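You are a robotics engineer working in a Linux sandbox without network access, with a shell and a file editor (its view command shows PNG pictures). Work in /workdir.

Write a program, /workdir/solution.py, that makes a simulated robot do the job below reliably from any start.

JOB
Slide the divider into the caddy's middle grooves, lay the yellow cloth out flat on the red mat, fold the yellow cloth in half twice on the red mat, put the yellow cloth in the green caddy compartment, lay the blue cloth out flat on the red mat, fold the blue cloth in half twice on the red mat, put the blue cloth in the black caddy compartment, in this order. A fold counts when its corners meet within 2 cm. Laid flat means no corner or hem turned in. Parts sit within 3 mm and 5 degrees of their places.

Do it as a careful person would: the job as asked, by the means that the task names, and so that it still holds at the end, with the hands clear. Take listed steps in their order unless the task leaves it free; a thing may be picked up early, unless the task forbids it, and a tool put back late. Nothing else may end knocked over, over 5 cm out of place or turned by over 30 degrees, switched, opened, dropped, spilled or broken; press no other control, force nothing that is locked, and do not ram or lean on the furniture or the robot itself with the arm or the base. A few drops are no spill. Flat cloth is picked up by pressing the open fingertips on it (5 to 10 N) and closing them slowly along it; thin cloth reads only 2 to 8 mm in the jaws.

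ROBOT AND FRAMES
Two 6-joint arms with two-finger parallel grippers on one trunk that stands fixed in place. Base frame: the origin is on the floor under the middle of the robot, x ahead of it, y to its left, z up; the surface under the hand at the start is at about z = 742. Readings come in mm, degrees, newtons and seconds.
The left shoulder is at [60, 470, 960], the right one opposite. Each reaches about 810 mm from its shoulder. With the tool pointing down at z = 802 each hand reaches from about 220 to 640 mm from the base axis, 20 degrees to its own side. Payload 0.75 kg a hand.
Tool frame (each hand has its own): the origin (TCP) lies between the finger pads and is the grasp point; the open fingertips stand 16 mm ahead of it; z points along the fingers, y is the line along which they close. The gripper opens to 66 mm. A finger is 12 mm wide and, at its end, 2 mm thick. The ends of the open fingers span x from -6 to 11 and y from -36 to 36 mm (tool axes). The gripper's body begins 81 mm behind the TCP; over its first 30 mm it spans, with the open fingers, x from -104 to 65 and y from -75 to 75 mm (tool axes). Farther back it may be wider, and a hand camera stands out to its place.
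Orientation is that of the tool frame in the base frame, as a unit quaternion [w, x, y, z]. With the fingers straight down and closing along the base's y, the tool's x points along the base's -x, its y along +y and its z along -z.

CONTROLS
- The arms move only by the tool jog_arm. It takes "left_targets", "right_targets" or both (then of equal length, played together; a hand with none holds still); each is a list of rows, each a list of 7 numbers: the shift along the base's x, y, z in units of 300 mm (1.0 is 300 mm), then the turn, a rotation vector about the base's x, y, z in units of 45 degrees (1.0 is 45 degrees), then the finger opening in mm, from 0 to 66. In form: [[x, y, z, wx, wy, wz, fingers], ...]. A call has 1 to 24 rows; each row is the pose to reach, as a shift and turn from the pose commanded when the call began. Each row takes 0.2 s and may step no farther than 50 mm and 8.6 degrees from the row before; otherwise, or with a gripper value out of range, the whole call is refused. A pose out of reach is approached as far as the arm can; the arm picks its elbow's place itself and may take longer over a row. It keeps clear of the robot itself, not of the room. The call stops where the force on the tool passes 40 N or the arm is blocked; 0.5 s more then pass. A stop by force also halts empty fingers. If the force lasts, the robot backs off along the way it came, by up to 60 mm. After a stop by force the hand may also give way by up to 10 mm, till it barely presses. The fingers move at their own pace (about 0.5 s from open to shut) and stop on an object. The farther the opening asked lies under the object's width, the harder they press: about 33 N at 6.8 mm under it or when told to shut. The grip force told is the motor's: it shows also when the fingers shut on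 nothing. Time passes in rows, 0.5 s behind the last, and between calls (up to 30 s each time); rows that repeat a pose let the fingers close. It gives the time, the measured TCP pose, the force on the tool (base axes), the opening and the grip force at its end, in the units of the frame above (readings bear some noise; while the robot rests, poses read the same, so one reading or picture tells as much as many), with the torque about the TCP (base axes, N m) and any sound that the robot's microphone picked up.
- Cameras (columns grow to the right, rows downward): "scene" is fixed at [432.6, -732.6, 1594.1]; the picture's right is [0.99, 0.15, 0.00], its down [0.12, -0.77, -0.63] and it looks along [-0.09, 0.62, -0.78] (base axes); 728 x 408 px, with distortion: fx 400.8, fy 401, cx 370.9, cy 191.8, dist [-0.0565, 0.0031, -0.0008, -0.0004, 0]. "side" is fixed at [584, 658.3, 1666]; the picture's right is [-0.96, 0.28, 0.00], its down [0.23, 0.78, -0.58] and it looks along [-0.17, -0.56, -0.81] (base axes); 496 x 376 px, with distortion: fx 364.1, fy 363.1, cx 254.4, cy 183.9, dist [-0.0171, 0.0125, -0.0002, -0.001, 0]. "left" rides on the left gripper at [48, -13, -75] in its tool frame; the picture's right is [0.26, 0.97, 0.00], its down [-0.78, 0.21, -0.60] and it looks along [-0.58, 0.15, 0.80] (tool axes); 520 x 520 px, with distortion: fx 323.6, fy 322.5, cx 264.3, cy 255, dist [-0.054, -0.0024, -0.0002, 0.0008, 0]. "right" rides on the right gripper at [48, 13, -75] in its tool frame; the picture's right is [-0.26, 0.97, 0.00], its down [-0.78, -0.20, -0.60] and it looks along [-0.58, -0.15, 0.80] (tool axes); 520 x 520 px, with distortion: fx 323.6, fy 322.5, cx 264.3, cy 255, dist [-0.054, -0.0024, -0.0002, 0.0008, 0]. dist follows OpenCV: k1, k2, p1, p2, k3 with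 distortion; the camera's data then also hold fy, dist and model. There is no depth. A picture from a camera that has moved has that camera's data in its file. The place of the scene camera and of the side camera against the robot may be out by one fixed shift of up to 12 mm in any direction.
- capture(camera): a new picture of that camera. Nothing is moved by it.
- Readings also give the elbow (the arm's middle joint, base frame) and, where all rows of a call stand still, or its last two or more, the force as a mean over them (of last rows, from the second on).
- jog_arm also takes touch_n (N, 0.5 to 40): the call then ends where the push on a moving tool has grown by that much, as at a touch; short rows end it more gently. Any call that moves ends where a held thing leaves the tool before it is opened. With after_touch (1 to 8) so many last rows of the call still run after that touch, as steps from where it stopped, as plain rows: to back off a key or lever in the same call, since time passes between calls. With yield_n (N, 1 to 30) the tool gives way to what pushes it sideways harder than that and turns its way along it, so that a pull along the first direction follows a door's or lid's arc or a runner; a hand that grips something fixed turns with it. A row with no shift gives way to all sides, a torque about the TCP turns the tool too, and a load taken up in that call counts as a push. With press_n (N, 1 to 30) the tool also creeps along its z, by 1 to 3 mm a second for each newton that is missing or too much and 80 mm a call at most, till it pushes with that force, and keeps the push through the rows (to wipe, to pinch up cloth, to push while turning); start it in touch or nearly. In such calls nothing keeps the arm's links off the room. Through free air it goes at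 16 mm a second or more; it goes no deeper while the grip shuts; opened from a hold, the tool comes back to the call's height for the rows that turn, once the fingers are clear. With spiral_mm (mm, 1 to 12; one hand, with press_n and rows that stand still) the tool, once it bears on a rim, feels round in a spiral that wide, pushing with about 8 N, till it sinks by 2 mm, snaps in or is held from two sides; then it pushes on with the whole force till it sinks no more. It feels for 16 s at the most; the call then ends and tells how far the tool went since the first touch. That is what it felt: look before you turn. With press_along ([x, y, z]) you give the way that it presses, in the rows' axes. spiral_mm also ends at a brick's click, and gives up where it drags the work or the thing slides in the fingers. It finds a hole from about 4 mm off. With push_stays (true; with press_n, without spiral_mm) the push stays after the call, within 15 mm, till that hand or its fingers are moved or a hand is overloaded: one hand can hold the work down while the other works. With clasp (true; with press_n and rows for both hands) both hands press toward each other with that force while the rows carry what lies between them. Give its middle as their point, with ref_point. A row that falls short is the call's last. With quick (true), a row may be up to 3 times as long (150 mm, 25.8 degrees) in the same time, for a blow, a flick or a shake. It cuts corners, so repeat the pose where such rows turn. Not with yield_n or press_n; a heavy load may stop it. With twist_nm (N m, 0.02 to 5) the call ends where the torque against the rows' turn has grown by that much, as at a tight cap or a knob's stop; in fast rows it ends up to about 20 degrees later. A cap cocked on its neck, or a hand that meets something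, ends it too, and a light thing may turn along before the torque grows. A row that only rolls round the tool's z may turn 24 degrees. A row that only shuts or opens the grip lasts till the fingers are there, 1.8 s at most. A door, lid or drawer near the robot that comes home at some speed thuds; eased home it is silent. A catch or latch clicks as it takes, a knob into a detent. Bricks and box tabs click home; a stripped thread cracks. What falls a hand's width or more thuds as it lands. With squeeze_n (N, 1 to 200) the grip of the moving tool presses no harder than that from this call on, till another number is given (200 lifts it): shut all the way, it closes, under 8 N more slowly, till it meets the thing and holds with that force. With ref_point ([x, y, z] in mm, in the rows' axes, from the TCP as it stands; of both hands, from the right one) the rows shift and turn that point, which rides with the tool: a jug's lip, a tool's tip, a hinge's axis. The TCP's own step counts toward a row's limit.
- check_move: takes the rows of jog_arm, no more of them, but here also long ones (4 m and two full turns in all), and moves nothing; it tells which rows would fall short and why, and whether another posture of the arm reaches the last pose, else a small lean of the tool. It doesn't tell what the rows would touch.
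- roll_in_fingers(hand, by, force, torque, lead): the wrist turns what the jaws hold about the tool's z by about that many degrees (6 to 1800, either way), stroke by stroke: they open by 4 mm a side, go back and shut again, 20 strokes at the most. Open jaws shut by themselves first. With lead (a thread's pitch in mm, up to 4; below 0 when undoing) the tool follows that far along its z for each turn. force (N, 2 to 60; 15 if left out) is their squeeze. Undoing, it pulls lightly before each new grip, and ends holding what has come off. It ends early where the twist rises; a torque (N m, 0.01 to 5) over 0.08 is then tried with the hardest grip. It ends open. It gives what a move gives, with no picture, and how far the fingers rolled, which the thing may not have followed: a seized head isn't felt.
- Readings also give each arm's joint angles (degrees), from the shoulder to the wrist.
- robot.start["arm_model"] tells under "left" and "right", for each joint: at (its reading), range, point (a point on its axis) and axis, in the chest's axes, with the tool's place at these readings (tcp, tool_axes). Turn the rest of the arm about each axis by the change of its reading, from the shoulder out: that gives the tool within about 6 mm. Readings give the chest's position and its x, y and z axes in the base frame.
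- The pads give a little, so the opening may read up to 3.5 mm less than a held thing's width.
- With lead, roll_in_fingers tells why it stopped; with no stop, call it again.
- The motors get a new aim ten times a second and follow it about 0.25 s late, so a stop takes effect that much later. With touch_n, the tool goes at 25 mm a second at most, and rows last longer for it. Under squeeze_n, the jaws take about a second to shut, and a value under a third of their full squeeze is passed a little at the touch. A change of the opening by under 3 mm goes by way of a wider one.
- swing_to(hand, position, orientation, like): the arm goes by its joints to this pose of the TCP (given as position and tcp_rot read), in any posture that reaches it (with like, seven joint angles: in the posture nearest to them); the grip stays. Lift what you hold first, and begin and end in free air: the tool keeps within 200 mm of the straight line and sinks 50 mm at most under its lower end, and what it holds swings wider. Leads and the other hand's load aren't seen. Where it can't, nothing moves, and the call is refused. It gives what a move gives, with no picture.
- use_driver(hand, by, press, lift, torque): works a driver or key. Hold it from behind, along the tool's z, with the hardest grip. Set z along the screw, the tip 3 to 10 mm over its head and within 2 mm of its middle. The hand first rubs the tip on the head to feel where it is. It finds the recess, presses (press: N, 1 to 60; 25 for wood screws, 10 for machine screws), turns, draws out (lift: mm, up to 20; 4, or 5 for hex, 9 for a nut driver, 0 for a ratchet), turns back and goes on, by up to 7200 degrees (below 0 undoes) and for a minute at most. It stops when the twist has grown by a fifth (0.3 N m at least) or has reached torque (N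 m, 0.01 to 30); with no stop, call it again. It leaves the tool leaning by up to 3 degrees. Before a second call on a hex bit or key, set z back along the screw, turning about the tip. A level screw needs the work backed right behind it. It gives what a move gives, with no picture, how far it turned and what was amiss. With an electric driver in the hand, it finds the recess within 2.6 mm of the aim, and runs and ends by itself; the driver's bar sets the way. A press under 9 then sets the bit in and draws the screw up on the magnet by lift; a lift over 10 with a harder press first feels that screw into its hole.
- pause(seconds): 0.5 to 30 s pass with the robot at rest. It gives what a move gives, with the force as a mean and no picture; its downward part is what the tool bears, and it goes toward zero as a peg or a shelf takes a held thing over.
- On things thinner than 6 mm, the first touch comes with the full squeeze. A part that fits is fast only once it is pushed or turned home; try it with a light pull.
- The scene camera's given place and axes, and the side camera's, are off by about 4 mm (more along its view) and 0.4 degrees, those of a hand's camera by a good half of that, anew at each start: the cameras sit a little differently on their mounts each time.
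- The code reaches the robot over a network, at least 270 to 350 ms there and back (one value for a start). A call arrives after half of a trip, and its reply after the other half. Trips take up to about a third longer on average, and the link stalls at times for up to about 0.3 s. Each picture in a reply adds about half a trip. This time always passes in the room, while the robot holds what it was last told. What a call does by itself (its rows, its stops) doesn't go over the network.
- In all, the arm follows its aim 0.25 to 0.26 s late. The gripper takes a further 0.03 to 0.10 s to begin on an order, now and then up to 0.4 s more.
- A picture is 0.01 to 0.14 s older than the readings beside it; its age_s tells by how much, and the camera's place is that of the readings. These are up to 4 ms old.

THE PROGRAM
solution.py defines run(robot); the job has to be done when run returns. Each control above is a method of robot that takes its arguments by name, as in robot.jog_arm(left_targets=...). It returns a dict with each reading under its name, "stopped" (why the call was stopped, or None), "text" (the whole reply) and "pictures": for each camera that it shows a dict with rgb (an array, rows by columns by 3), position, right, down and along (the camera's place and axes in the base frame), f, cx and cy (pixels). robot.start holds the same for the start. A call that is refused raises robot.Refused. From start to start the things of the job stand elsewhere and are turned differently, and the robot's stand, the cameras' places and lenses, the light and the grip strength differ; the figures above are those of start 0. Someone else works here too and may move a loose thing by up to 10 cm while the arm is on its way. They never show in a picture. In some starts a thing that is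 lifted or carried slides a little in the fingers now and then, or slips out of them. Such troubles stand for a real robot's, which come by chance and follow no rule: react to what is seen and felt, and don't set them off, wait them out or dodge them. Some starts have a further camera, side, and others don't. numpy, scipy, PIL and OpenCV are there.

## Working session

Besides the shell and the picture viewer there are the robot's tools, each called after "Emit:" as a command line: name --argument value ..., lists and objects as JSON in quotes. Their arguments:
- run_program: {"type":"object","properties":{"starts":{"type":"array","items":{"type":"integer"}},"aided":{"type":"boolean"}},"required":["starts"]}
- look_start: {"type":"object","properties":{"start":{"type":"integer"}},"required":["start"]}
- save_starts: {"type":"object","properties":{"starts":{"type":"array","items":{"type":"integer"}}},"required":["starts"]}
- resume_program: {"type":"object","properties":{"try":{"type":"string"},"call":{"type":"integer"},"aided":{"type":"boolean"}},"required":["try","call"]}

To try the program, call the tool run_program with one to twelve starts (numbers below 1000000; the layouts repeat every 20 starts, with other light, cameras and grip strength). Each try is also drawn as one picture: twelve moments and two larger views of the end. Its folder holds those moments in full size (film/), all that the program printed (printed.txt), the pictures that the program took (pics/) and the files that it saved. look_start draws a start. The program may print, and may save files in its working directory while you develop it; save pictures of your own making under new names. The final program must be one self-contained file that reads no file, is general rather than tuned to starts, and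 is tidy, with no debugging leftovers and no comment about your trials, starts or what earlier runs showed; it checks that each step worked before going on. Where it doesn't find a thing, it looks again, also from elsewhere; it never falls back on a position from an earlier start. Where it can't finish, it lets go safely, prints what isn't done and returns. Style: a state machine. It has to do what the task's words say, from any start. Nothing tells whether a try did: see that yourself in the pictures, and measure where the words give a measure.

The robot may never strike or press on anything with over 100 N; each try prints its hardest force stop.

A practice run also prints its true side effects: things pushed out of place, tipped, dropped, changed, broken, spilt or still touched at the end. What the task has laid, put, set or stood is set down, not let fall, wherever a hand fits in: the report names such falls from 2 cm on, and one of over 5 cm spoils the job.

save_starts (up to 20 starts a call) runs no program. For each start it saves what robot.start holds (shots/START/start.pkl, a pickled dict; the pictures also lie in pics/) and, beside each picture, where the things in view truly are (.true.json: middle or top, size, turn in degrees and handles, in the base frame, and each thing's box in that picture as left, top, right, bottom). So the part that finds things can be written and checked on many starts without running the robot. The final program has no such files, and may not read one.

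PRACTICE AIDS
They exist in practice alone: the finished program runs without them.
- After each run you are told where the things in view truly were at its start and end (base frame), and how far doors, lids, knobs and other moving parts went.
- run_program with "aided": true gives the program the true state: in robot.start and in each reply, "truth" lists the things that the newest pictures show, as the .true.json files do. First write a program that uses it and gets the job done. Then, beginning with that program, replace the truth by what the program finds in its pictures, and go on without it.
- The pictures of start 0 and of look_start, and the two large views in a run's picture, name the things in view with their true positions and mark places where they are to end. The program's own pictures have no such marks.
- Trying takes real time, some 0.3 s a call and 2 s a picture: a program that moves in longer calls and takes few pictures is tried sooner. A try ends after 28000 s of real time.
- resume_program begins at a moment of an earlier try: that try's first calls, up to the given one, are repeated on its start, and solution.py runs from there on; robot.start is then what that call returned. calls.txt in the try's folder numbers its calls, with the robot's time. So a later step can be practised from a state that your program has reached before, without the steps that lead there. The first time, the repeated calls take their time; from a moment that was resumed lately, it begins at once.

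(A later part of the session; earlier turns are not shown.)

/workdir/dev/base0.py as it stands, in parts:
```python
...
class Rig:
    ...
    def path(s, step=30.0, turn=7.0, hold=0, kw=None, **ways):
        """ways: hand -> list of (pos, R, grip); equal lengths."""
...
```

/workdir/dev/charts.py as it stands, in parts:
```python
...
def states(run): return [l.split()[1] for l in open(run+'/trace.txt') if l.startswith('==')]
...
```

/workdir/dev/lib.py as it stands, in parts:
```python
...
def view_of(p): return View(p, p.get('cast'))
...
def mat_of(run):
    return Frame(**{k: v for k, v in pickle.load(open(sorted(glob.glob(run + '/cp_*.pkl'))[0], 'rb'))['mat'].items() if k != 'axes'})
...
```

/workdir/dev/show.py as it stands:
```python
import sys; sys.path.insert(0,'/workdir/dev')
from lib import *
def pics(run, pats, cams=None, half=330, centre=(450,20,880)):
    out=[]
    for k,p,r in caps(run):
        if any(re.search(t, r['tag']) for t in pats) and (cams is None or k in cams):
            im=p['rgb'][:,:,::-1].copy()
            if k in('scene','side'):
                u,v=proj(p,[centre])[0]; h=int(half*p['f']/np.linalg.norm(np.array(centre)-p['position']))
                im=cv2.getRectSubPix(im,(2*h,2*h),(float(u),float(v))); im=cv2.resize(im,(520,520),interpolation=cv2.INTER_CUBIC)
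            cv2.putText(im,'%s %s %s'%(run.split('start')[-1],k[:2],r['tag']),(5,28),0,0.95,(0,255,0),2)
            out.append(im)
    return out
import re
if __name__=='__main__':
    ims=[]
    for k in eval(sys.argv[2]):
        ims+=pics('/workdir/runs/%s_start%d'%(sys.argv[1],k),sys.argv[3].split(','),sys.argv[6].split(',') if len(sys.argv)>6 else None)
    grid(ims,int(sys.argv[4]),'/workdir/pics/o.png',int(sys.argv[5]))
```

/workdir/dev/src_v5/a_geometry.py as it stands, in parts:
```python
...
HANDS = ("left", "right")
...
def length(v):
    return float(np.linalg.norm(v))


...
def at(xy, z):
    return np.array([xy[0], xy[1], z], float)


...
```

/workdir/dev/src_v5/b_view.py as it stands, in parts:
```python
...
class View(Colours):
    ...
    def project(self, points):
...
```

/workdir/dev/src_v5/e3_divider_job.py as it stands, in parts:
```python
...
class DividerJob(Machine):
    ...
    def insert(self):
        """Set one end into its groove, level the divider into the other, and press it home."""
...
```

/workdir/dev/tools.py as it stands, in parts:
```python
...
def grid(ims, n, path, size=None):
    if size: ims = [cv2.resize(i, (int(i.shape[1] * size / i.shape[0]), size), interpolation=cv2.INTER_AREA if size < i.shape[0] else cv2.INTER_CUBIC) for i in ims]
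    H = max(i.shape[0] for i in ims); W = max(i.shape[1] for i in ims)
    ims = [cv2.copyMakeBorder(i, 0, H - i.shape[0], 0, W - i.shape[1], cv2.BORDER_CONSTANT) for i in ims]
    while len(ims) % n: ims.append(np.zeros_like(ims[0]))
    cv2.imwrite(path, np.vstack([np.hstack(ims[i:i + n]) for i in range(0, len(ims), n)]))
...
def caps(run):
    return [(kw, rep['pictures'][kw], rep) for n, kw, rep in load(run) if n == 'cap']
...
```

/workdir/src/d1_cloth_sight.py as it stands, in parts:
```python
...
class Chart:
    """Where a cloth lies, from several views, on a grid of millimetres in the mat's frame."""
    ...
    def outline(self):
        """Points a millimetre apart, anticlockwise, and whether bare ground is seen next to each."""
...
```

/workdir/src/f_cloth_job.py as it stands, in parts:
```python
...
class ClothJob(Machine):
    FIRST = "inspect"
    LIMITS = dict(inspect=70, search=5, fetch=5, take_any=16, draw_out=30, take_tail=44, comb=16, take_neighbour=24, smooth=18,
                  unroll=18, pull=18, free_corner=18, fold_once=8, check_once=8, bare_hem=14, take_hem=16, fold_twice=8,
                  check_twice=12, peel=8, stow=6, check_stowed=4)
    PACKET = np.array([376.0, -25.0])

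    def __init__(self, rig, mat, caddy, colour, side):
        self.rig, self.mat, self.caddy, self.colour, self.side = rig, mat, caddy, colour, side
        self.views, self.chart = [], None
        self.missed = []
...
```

View /workdir/pics/o.png

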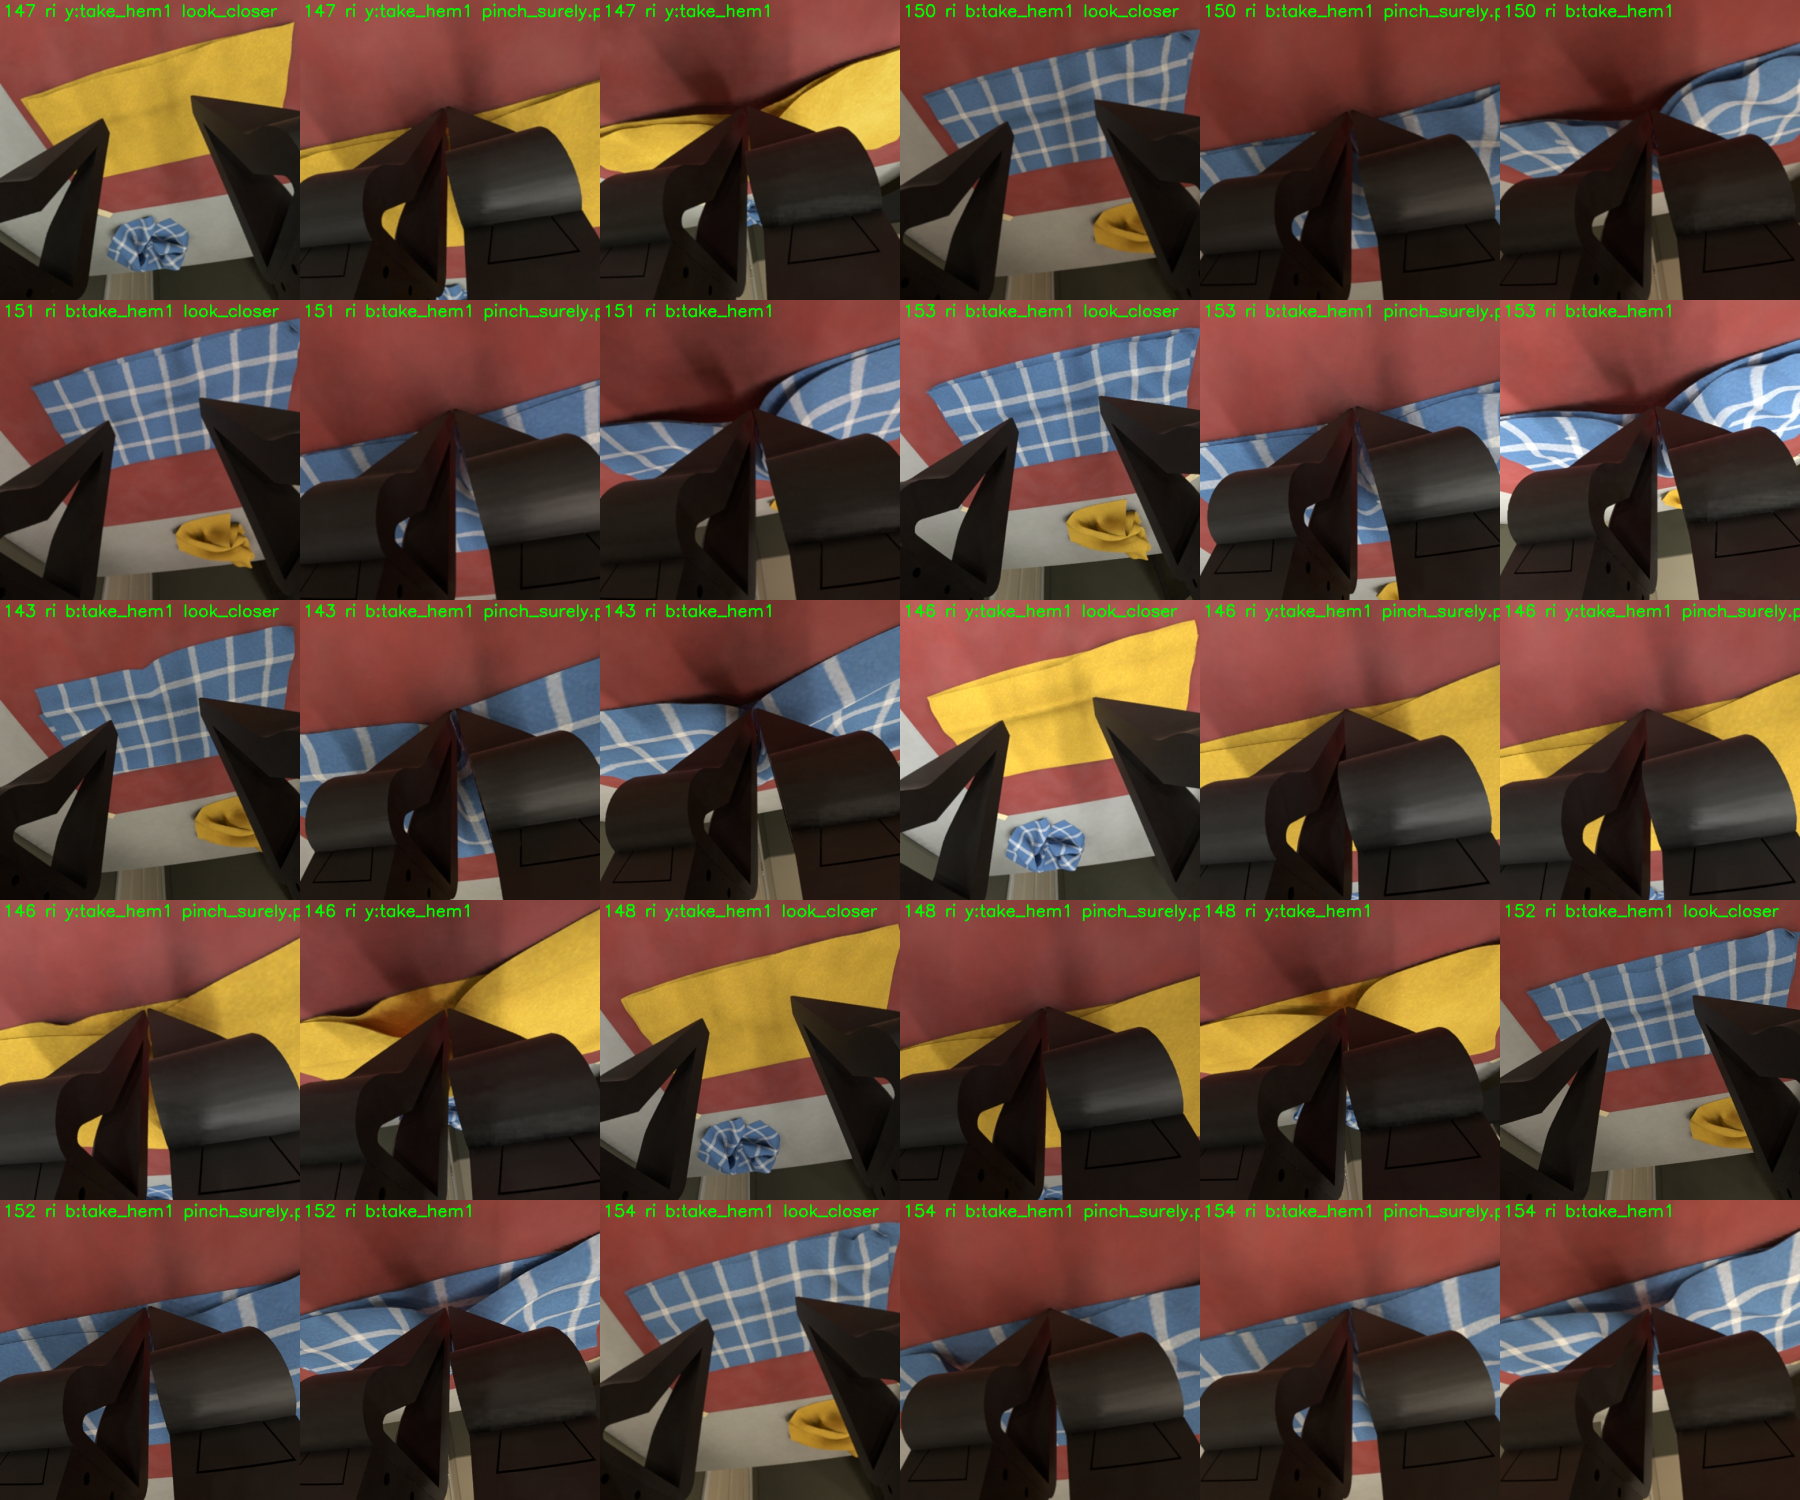

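```bash
cd /workdir/dev && cat ears.py; rm -f ../pics/o.png && python3 ears.py 023 "[145,150,151,153,154]" inspect 7
```

```text
import sys; sys.path.insert(0,'/workdir/dev')
from charts import *
# ears.py RUN "[starts]" stateRegex ncols : the worst corner in the nearest camera
ims=[]
for k in eval(sys.argv[2]):
    run='/workdir/runs/%s_start%d'%(sys.argv[1],k); C=caps(run); prev=''
    for st in states(run):
        last,prev=prev,st
        if not re.search(sys.argv[3],st): continue
        ps=[(c,p) for c,p,r in C if r['tag'].startswith(st+' ') and 'see' in r['tag'] and c in HANDS]
        if not ps: continue
        ch=Chart(mat_of(run),'yellow' if st[0]=='y' else 'blue',[view_of(p) for c,p in ps])
        if ch.area<83000: continue
        q=Quad(ch); w=q.missing.argmax(); xy=q.corners[w]
        c,p=max(ps,key=lambda cp: view_of(cp[1]).sharpness_at(at(xy,743)))
        u,v=view_of(p).project(np.array([at(xy+20*unit(ch.middle-xy),743)]))[0]
        im=cv2.resize(cv2.getRectSubPix(p['rgb'][:,:,::-1].copy(),(80,80),(float(u),float(v))),(260,260),interpolation=cv2.INTER_CUBIC)
        cv2.putText(im,'%d %s c%d m%.0f'%(k,last[2:],w,q.missing[w]),(5,20),0,0.6,(0,255,0),2); ims.append(im)
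grid(ims,int(sys.argv[4]),'/workdir/pics/o.png')
```

View /workdir/pics/o.png

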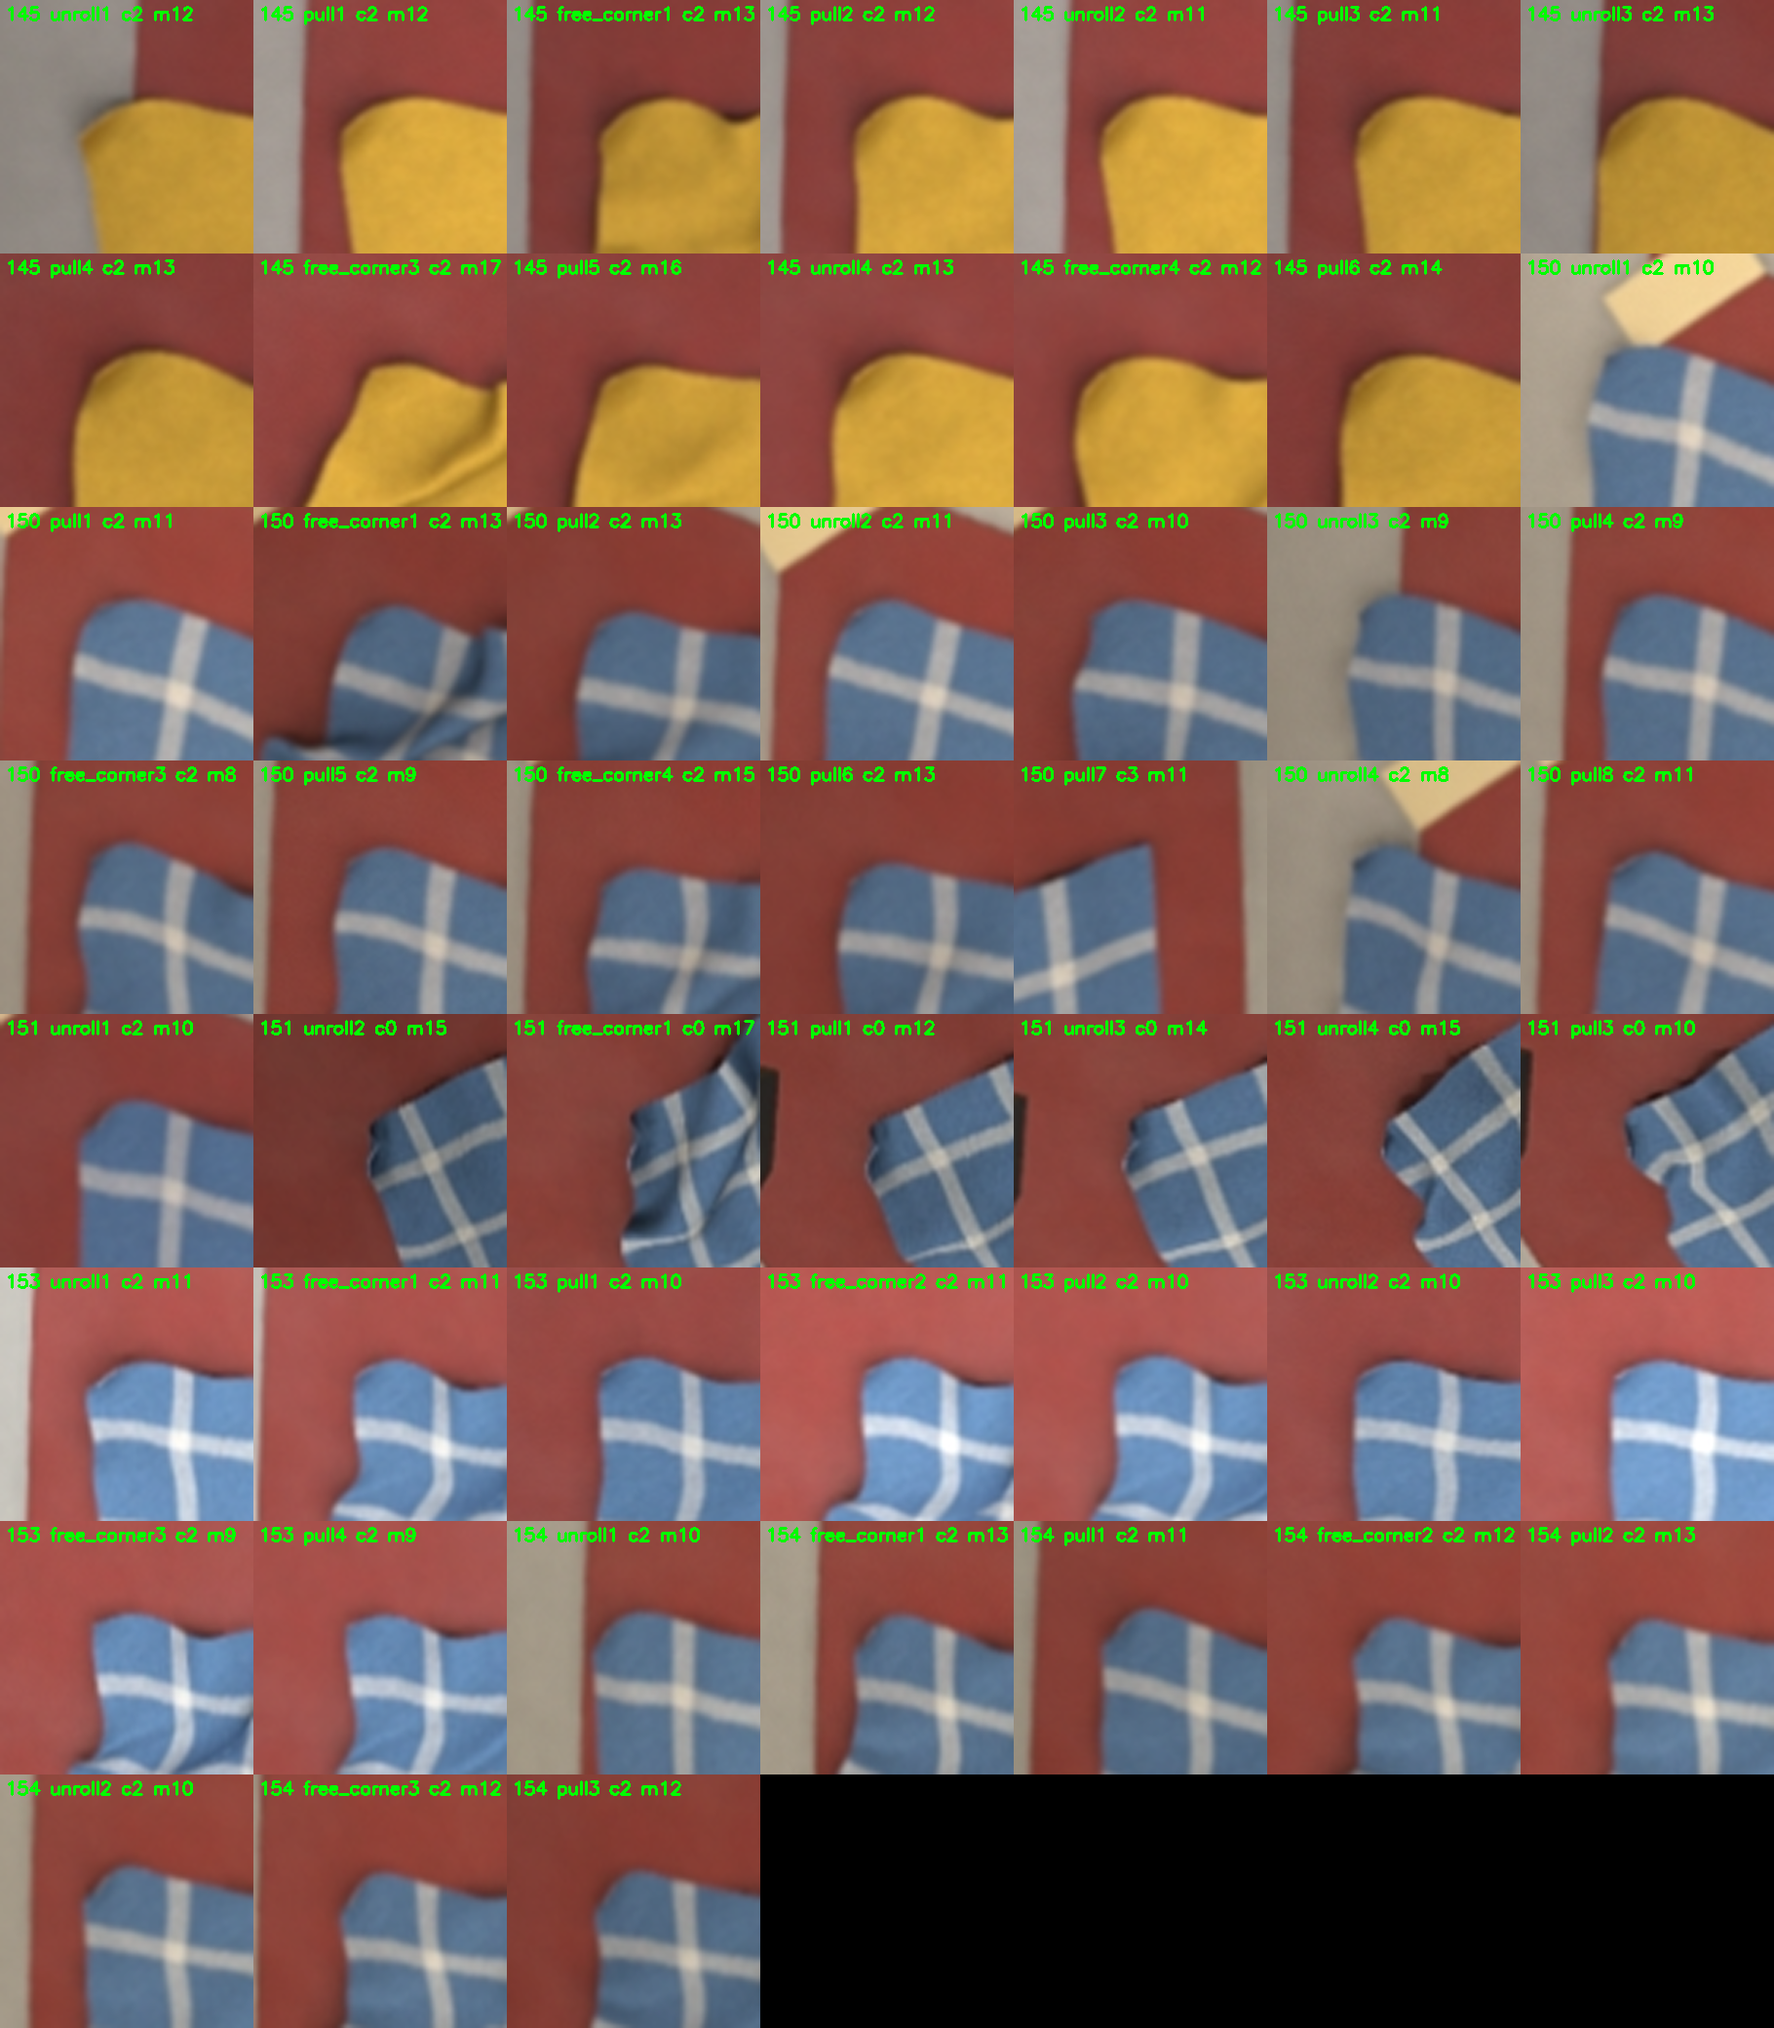

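```bash
cd /workdir/dev && cat > t11.py <<'EOF'
import sys; sys.path.insert(0,'/workdir/dev')
from charts import *
# the tail corner through the first steps: last picture before the tail pinch, and after lay_open / smooth
ims=[]
for k in eval(sys.argv[2]):
    run='/workdir/runs/%s_start%d'%(sys.argv[1],k); C=caps(run); sts=states(run)
    col='yellow' if sts[[i for i,s in enumerate(sts) if s[0]!='d'][0]][0]=='y' else 'blue'
    nb=[i for i,s in enumerate(sts) if 'neighbour' in s][0]
    row=[]
    for st,what in ((col[0]+':take_tail1','see'),(sts[nb-1],'take')):
        ps=[(c,p) for c,p,r in C if r['tag'].startswith(st+' ') and r['tag'].endswith(what) and c in HANDS]
        c,p=ps[0]; ch=Chart(mat_of(run),col,[view_of(p)])
        P=ch.outline()[0]; xy=P[(P@np.array([-0.75,-0.65])).argmax()]
        row.append((c,p,xy+[15,15],st))
    for st in sts[nb+1],sts[nb+3],sts[nb+5]:
        ps=[(c,p) for c,p,r in C if r['tag'].startswith(st+' ') and 'see' in r['tag'] and c=='right']
        if not ps: row.append(None); continue
        c,p=ps[0]; ch=Chart(mat_of(run),col,[view_of(p)]); P=ch.outline()[0]; xy=P[(P@np.array([0.7,-0.7])).argmax()]
        row.append((c,p,xy+[-15,15],st))
    for e in row:
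        if e is None: ims.append(np.zeros((320,320,3),np.uint8)); continue
        c,p,xy,st=e; v=view_of(p); u=v.project(np.array([at(xy,743)]))[0]; h=int(55*v.f/length(at(xy,743)-v.position)) if hasattr(v,'f') else int(55*323/length(at(xy,743)-v.position))
        im=cv2.resize(cv2.getRectSubPix(p['rgb'][:,:,::-1].copy(),(2*h,2*h),(float(u[0]),float(u[1]))),(320,320),interpolation=cv2.INTER_CUBIC)
        cv2.putText(im,'%d %s'%(k,st[2:]),(5,20),0,0.6,(0,255,0),2); ims.append(im)
grid(ims,5,'/workdir/pics/o.png')
EOF
rm -f ../pics/o.png; python3 t11.py 023 "[143,150,151,152,153,154]"
```

```text
(no output)
```

View /workdir/pics/o.png

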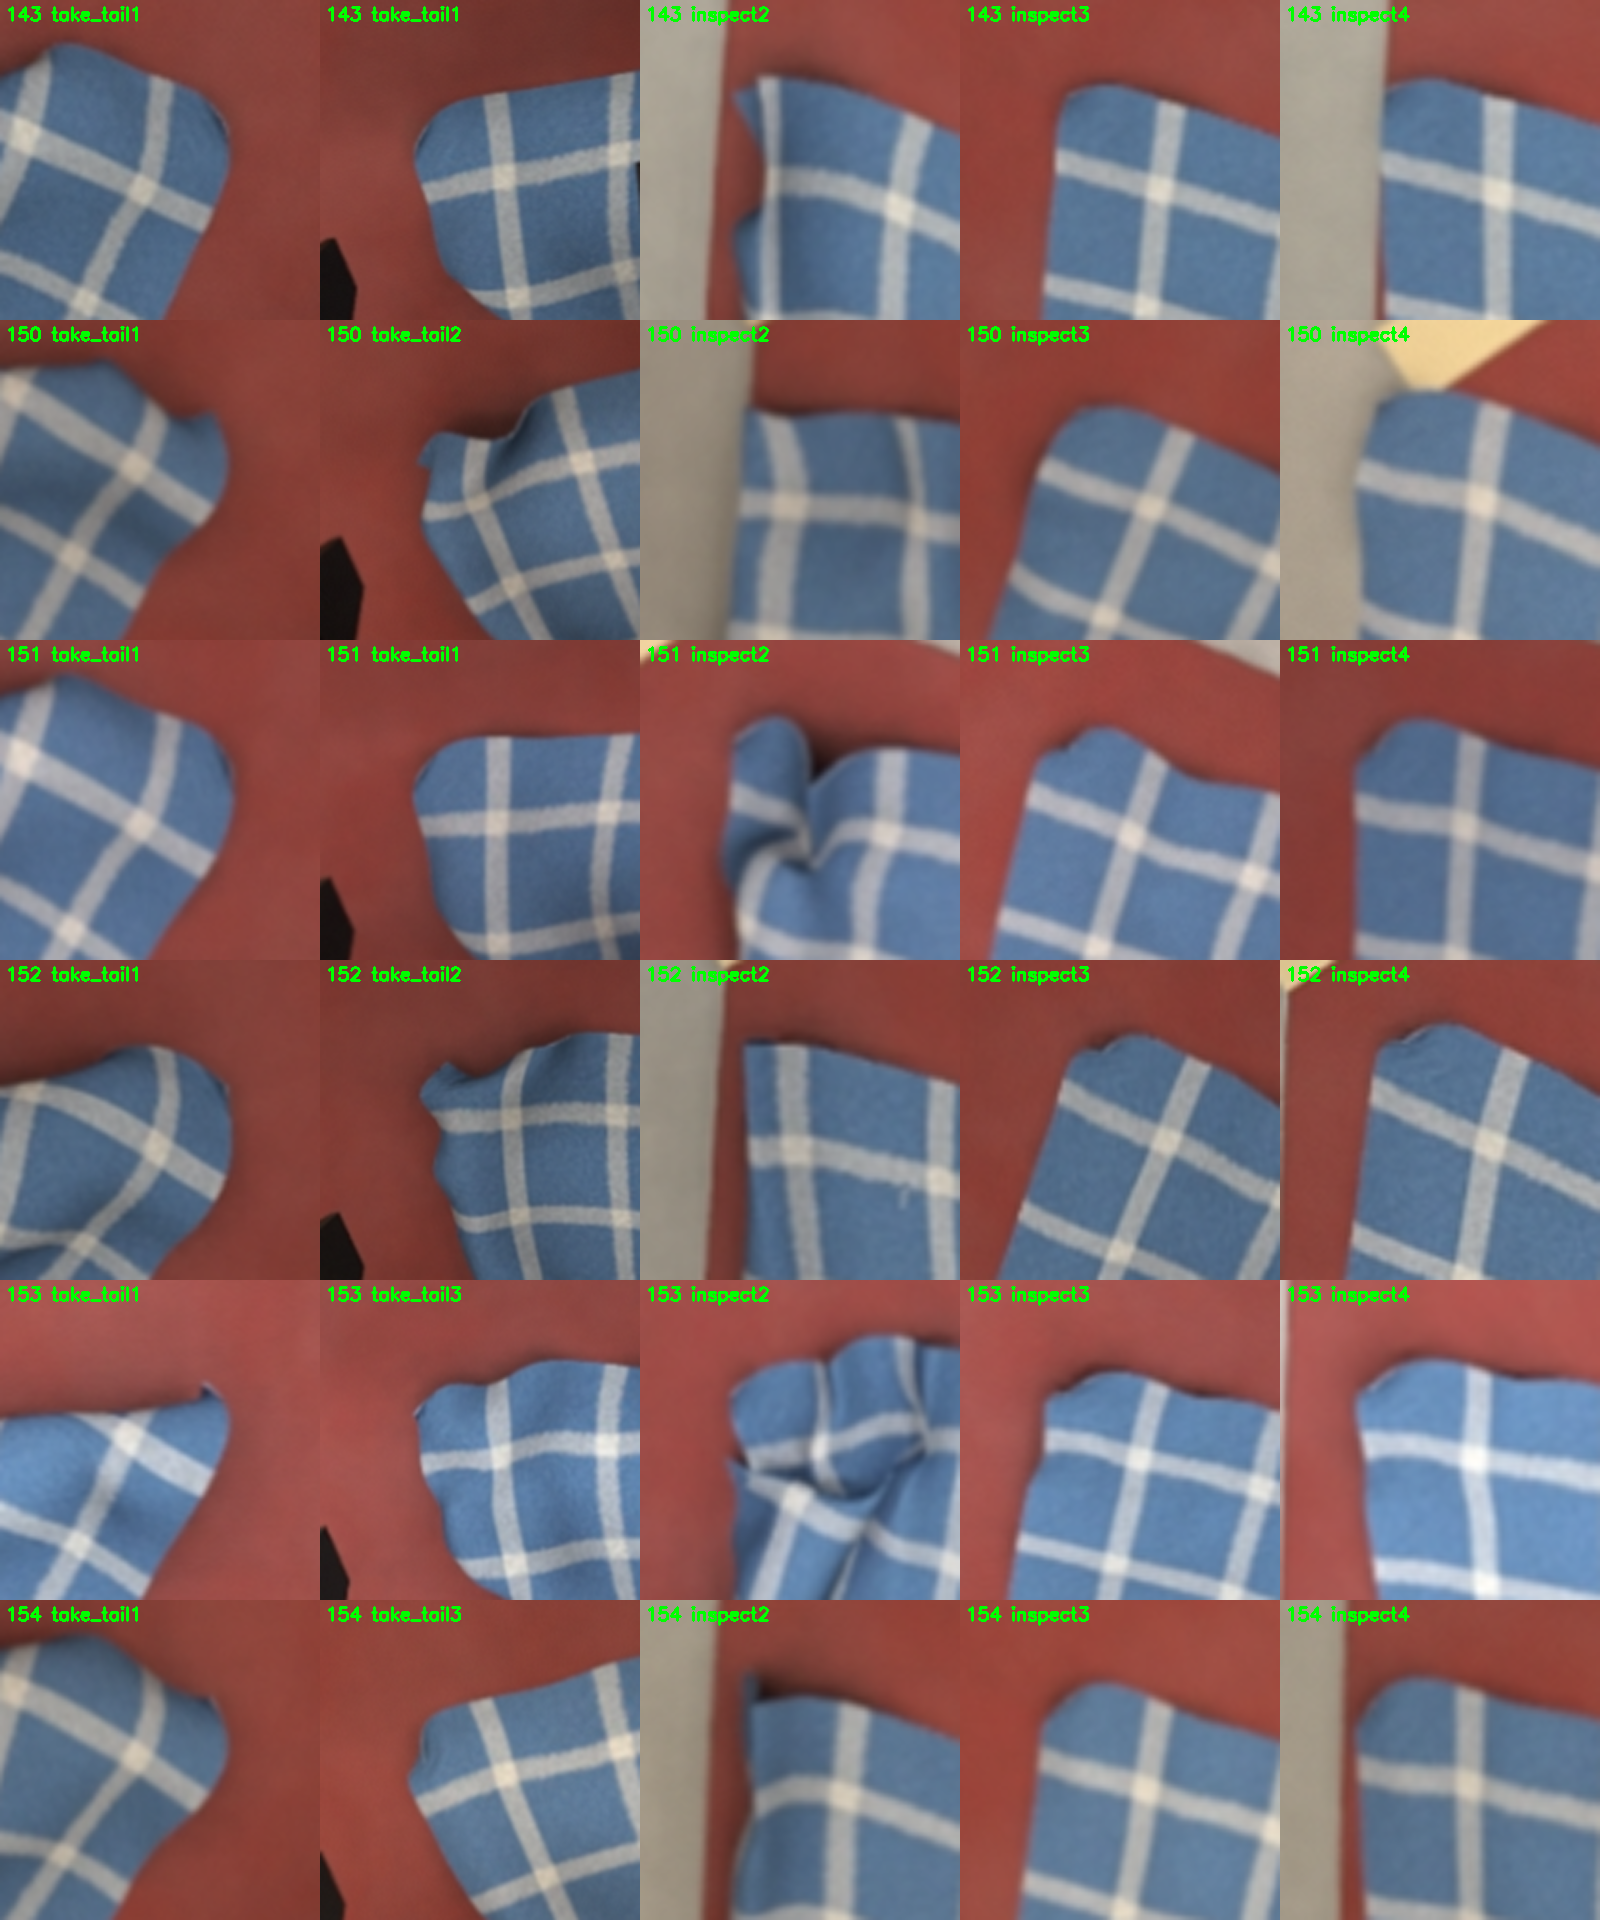

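```bash
cd /workdir/dev && rm -f ../pics/o.png && python3 show.py 023 "range(144,150)" "y:take_neighbour1,y:inspect2" 6 300 left,right; for k in 144 145 146 147 148 149; do grep -E "y:take_neighbour1 .*pinch t=|PINCH y:take_neighbour1|y:take_neighbour1 lay_open.lay" ../runs/023_start$k/trace.txt | cut -c1-250 | sed 's/aim\[[^]]*\]//g'; done; grep -E "fold_once1" ../runs/023_start149/trace.txt | cut -c1-330| sed 's/aim\[[^]]*\]//g'
```

```text
#147 y:take_neighbour1 take.pinch.pinch t=268.2 n14   | l tip[454.3  92.2 743.2]  yaw-128 lean[ 0. -0.] F[1. 1. 9.] o8.5 g27
#148 y:take_neighbour1 take.pinch.pinch t=269.5 n2   | l tip[454.3  92.2 743.2]  yaw-127 lean[ 0. -0.] F[ 0. -0. 10.] o8.5 g27
#149 y:take_neighbour1 take.pinch.pinch t=270.7 n2   | l tip[454.3  92.2 743.2]  yaw-127 lean[ 0. -0.] F[1. 0. 9.] o8.5 g28
PINCH y:take_neighbour1 True [('left', 8.5, 27.7)]
#150 y:take_neighbour1 lay_open.lay t=274.6 n15   | l tip[ 252.2  141.6 1020.8]  yaw-85 lean[-1.  1.] F[ 4. -6.  2.] o2.2 g6 | r tip[ 255.8  -99.8 1020.8]  yaw135 lean[-1. -1.] F[5. 8. 1.] o1.7 g23
#151 y:take_neighbour1 lay_open.lay t=278.3 n14   | l tip[590.7 144.3 757.4]  yaw-84 lean[ 9. -6.] F[-2.  0.  2.] o2.2 g6 | r tip[589.  -96.9 753.9]  yaw139 lean[15. 13.] F[-4. -2.  2.] o1.7 g23
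#100 y:take_neighbour1 take.pinch.pinch t=197.2 n14   | l tip[432.1  32.6 743.2]  yaw-128 lean[-0. -0.] F[ 3. -5.  9.] o1.7 g32
PINCH y:take_neighbour1 True [('left', 1.7, 32.3)]
#101 y:take_neighbour1 lay_open.lay t=200.9 n14   | l tip[ 254.7  107.4 1021.4]  yaw-87 lean[-0. -5.] F[ 4. -5.  2.] o1.7 g34 | r tip[ 257.5 -112.  1030.1]  yaw66 lean[2. 6.] F[2. 2. 3.] o2.0 g17
#102 y:take_neighbour1 lay_open.lay t=204.6 n14   | l tip[592.  109.2 759.2]  yaw-86 lean[ 11. -12.] F[ 2. -2.  2.] o1.7 g33 | r tip[ 587.8 -115.4  747.5]  yaw68 lean[11. 11.] F[-11.  -8.   3.] o2.0 g17
#98 y:take_neighbour1 take.pinch.pinch t=188.6 n14   | l tip[434.2  57.9 743. ]  yaw-137 lean[0. 0.] F[-2.  2.  9.] o5.8 g3
#99 y:take_neighbour1 take.pinch.pinch t=190.3 n3   | l tip[434.1  58.  743. ]  yaw-137 lean[0. 0.] F[-2.  1. 10.] o1.9 g26
PINCH y:take_neighbour1 True [('left', 1.9, 26.3)]
#100 y:take_neighbour1 lay_open.lay t=194.0 n14   | l tip[ 254.2  120.6 1018.8]  yaw-100 lean[-0.  2.] F[ 4. -7.  1.] o1.9 g27 | r tip[ 257.1 -114.1 1024.6]  yaw133 lean[-1. -0.] F[4. 6. 2.] o2.0 g32
#101 y:take_neighbour1 lay_open.lay t=197.9 n14   | l tip[589.2 126.3 752.2]  yaw-100 lean[10. -8.] F[-8.  5.  1.] o1.9 g26 | r tip[ 589.5 -123.   748.8]  yaw135 lean[8. 7.] F[-11.  -8.   2.] o2.0 g32
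#100 y:take_neighbour1 take.pinch.pinch t=182.8 n14 stopped in row 9 (left hand): the held thing left the tool; the commanded pose i  | l tip[448.   67.4 743.9]  yaw-126 lean[-0.  0.] F[-4.  3.  0.] o24.0 g0
#101 y:take_neighbour1 take.pinch.pinch t=188.8 n2   | l tip[449.6  65.7 743.4]  yaw-126 lean[ 0. -0.] F[-2.  1. 10.] o2.2 g13
#102 y:take_neighbour1 take.pinch.pinch t=190.5 n3   | l tip[450.3  65.3 743.5]  yaw-126 lean[ 1. -1.] F[-3.  2.  9.] o1.8 g33
PINCH y:take_neighbour1 True [('left', 1.8, 33.3)]
#103 y:take_neighbour1 lay_open.lay t=194.5 n15   | l tip[ 257.7  129.2 1022.4]  yaw-87 lean[-0.  2.] F[ 4. -4. -1.] o1.8 g34 | r tip[ 258.8 -132.2 1026.7]  yaw140 lean[-1. -0.] F[5. 6. 2.] o1.1 g25
#104 y:take_neighbour1 lay_open.lay t=198.6 n14   | l tip[590.5 130.4 754.4]  yaw-87 lean[13. -9.] F[-6.  4.  2.] o1.8 g33 | r tip[ 587.9 -137.7  755.2]  yaw142 lean[13.  9.] F[-5. -3.  2.] o1.1 g26
#99 y:take_neighbour1 take.pinch.pinch t=194.9 n14   | l tip[422.9  44.3 743.6]  yaw-137 lean[ 1. -0.] F[-1.  0. 10.] o1.7 g33
PINCH y:take_neighbour1 True [('left', 1.7, 33.1)]
#100 y:take_neighbour1 lay_open.lay t=198.5 n13   | l tip[ 254.1  107.3 1018.7]  yaw-100 lean[-0.  1.] F[ 5. -7.  2.] o1.6 g33 | r tip[ 257.1 -113.7 1025.8]  yaw132 lean[-1. -0.] F[3. 6. 3.] o1.6 g33
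#101 y:take_neighbour1 lay_open.lay t=202.4 n14   | l tip[590.6 114.5 756.4]  yaw-99 lean[14. -9.] F[-5.  3.  2.] o1.6 g33 | r tip[ 590.2 -118.6  753.6]  yaw132 lean[13.  9.] F[-2. -1.  3.] o1.6 g32
#104 y:take_neighbour1 take.pinch.pinch t=203.3 n14   | l tip[413.5 -30.9 743.9]  yaw85 lean[-1. -9.] F[-3.  4.  9.] o1.9 g27
PINCH y:take_neighbour1 True [('left', 1.9, 27.3)]
#105 y:take_neighbour1 lay_open.lay t=207.2 n15   | l tip[ 253.3   91.2 1020.2]  yaw102 lean[-0.  1.] F[  5. -16.   2.] o1.9 g28 | r tip[ 246.8 -104.5 1029.6]  yaw55 lean[-1.  1.] F[-4.  3. -2.] o2.7 
#106 y:take_neighbour1 lay_open.lay t=211.2 n14   | l tip[585.2  93.8 754.9]  yaw129 lean[ 14. -10.] F[-6.  0.  2.] o1.9 g28 | r tip[ 593.1 -101.   753.6]  yaw57 lean[15. 12.] F[-2.  4.  2.] o3.2 g22
#146 y:fold_once1 fold_once.look_closer t=295.5 n9   | l tip[421.  131.5 846.5]  yaw-86 lean[1. 1.] F[-0.  0.  3.] o48.3 g0 | r tip[ 443.2 -138.2  844.3]  yaw95 lean[ 1. -0.] F[ 0. -0.  1.] o47.5 g0
#149 y:fold_once1 fold_once.pinch_surely.pinch.pinch.touch_down t=299.1 n3   | l tip[415.7 133.5 764.6]  yaw-86 lean[-0.  0.] F[ 0. -1.  1.] o48.3 g0 | r tip[ 440.2 -138.8  768.1]  yaw95 lean[-0. -0.] F[0. 0. 2.] o47.5 g0
#150 y:fold_once1 fold_once.pinch_surely.pinch.pinch.touch_down t=300.5 n3   | l tip[419.6 137.5 742.7]  yaw-85 lean[-1.  1.] F[-8.  6.  8.] o47.9 g0 | r tip[ 439.3 -137.4  743.5]  yaw95 lean[-0. -0.] F[-4. -4.  6.] o47.4 g0
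#151 y:fold_once1 fold_once.pinch_surely.pinch.pinch t=310.4 n14   | l tip[427.4 136.1 742.4]  yaw-85 lean[-0.  0.] F[-5.  4. 10.] o0.0 g16 | r tip[ 442.5 -135.1  743.2]  yaw94 lean[0. 0.] F[-1. -2. 10.] o1.8 g33
PINCH y:fold_once1 False [('left', 0.0, 15.6), ('right', 1.8, 32.6)]
#152 y:fold_once1 fold_once.pinch_surely.unpinch t=313.0 n8   | l tip[426.7 135.3 742.3]  yaw-85 lean[-0.  0.] F[-2.  1.  9.] o46.9 g0
#153 y:fold_once1 fold_once.pinch_surely.unpinch t=314.3 n2   | l tip[420.1 140.9 772.6]  yaw-85 lean[-2.  1.] F[ 3. -3. -4.] o47.4 g0
#154 y:fold_once1 fold_once.pinch_surely.pinch.pinch.touch_down t=315.4 n1   | l tip[423.6 134.1 772.3]  yaw-85 lean[-1. -0.] F[ 3. -2. -0.] o47.4 g0
#155 y:fold_once1 fold_once.pinch_surely.pinch.pinch.touch_down t=316.9 n3   | l tip[418.5 132.5 751. ]  yaw-86 lean[-1. -0.] F[-1.  1.  2.] o47.4 g0
#156 y:fold_once1 fold_once.pinch_surely.pinch.pinch.touch_down t=317.9 n1   | l tip[417.1 133.9 743. ]  yaw-86 lean[-1.  0.] F[-3.  2.  4.] o47.6 g0
#157 y:fold_once1 fold_once.pinch_surely.pinch.pinch t=322.5 n14   | l tip[423.5 132.9 742.5]  yaw-85 lean[-0. -0.] F[-3.  4. 12.] o8.7 g21
#158 y:fold_once1 fold_once.pinch_surely.pinch.pinch t=323.7 n2   | l tip[423.5 132.9 742.4]  yaw-85 lean[-0. -0.] F[-1.  3. 10.] o8.8 g21
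#159 y:fold_once1 fold_once.pinch_surely.pinch.pinch t=325.0 n2   | l tip[423.5 132.9 742.4]  yaw-85 lean[-0. -0.] F[-2.  1. 10.] o8.8 g21
PINCH y:fold_once1 True [('left', 8.8, 21.1)]
#160 y:fold_once1 fold_once.lay t=327.9 n24 stopped in row 10 (left hand): the held thing left the tool; the commanded pose   | l tip[497.1  73.5 873.5]  yaw-123 lean[ 4. -3.] F[0. 0. 0.] o0.0 g26 | r tip[ 359.4 -124.8  873.2]  yaw56 lean[-1. -1.] F[-4. -4.  1.] o1.8 g33
   MOVE y:fold_once1 fold_once.lay stopped in row 10 (left hand): the held thing left the tool; the commanded pose is now the measured one
#161 y:fold_once1 fold_once.start_again.let_go t=331.1 n9   | l tip[490.3  80.4 822. ]  yaw-123 lean[ 3. -2.] F[ 1.  0. -4.] o65.8 g0 | r tip[ 358.2 -127.6  820.9]  yaw56 lean[-2. -2.] F[-1. -0. -3.] o65.8 g0
== y:fold_once1 -> inspect t=331 real=1301  (20, 2)
```

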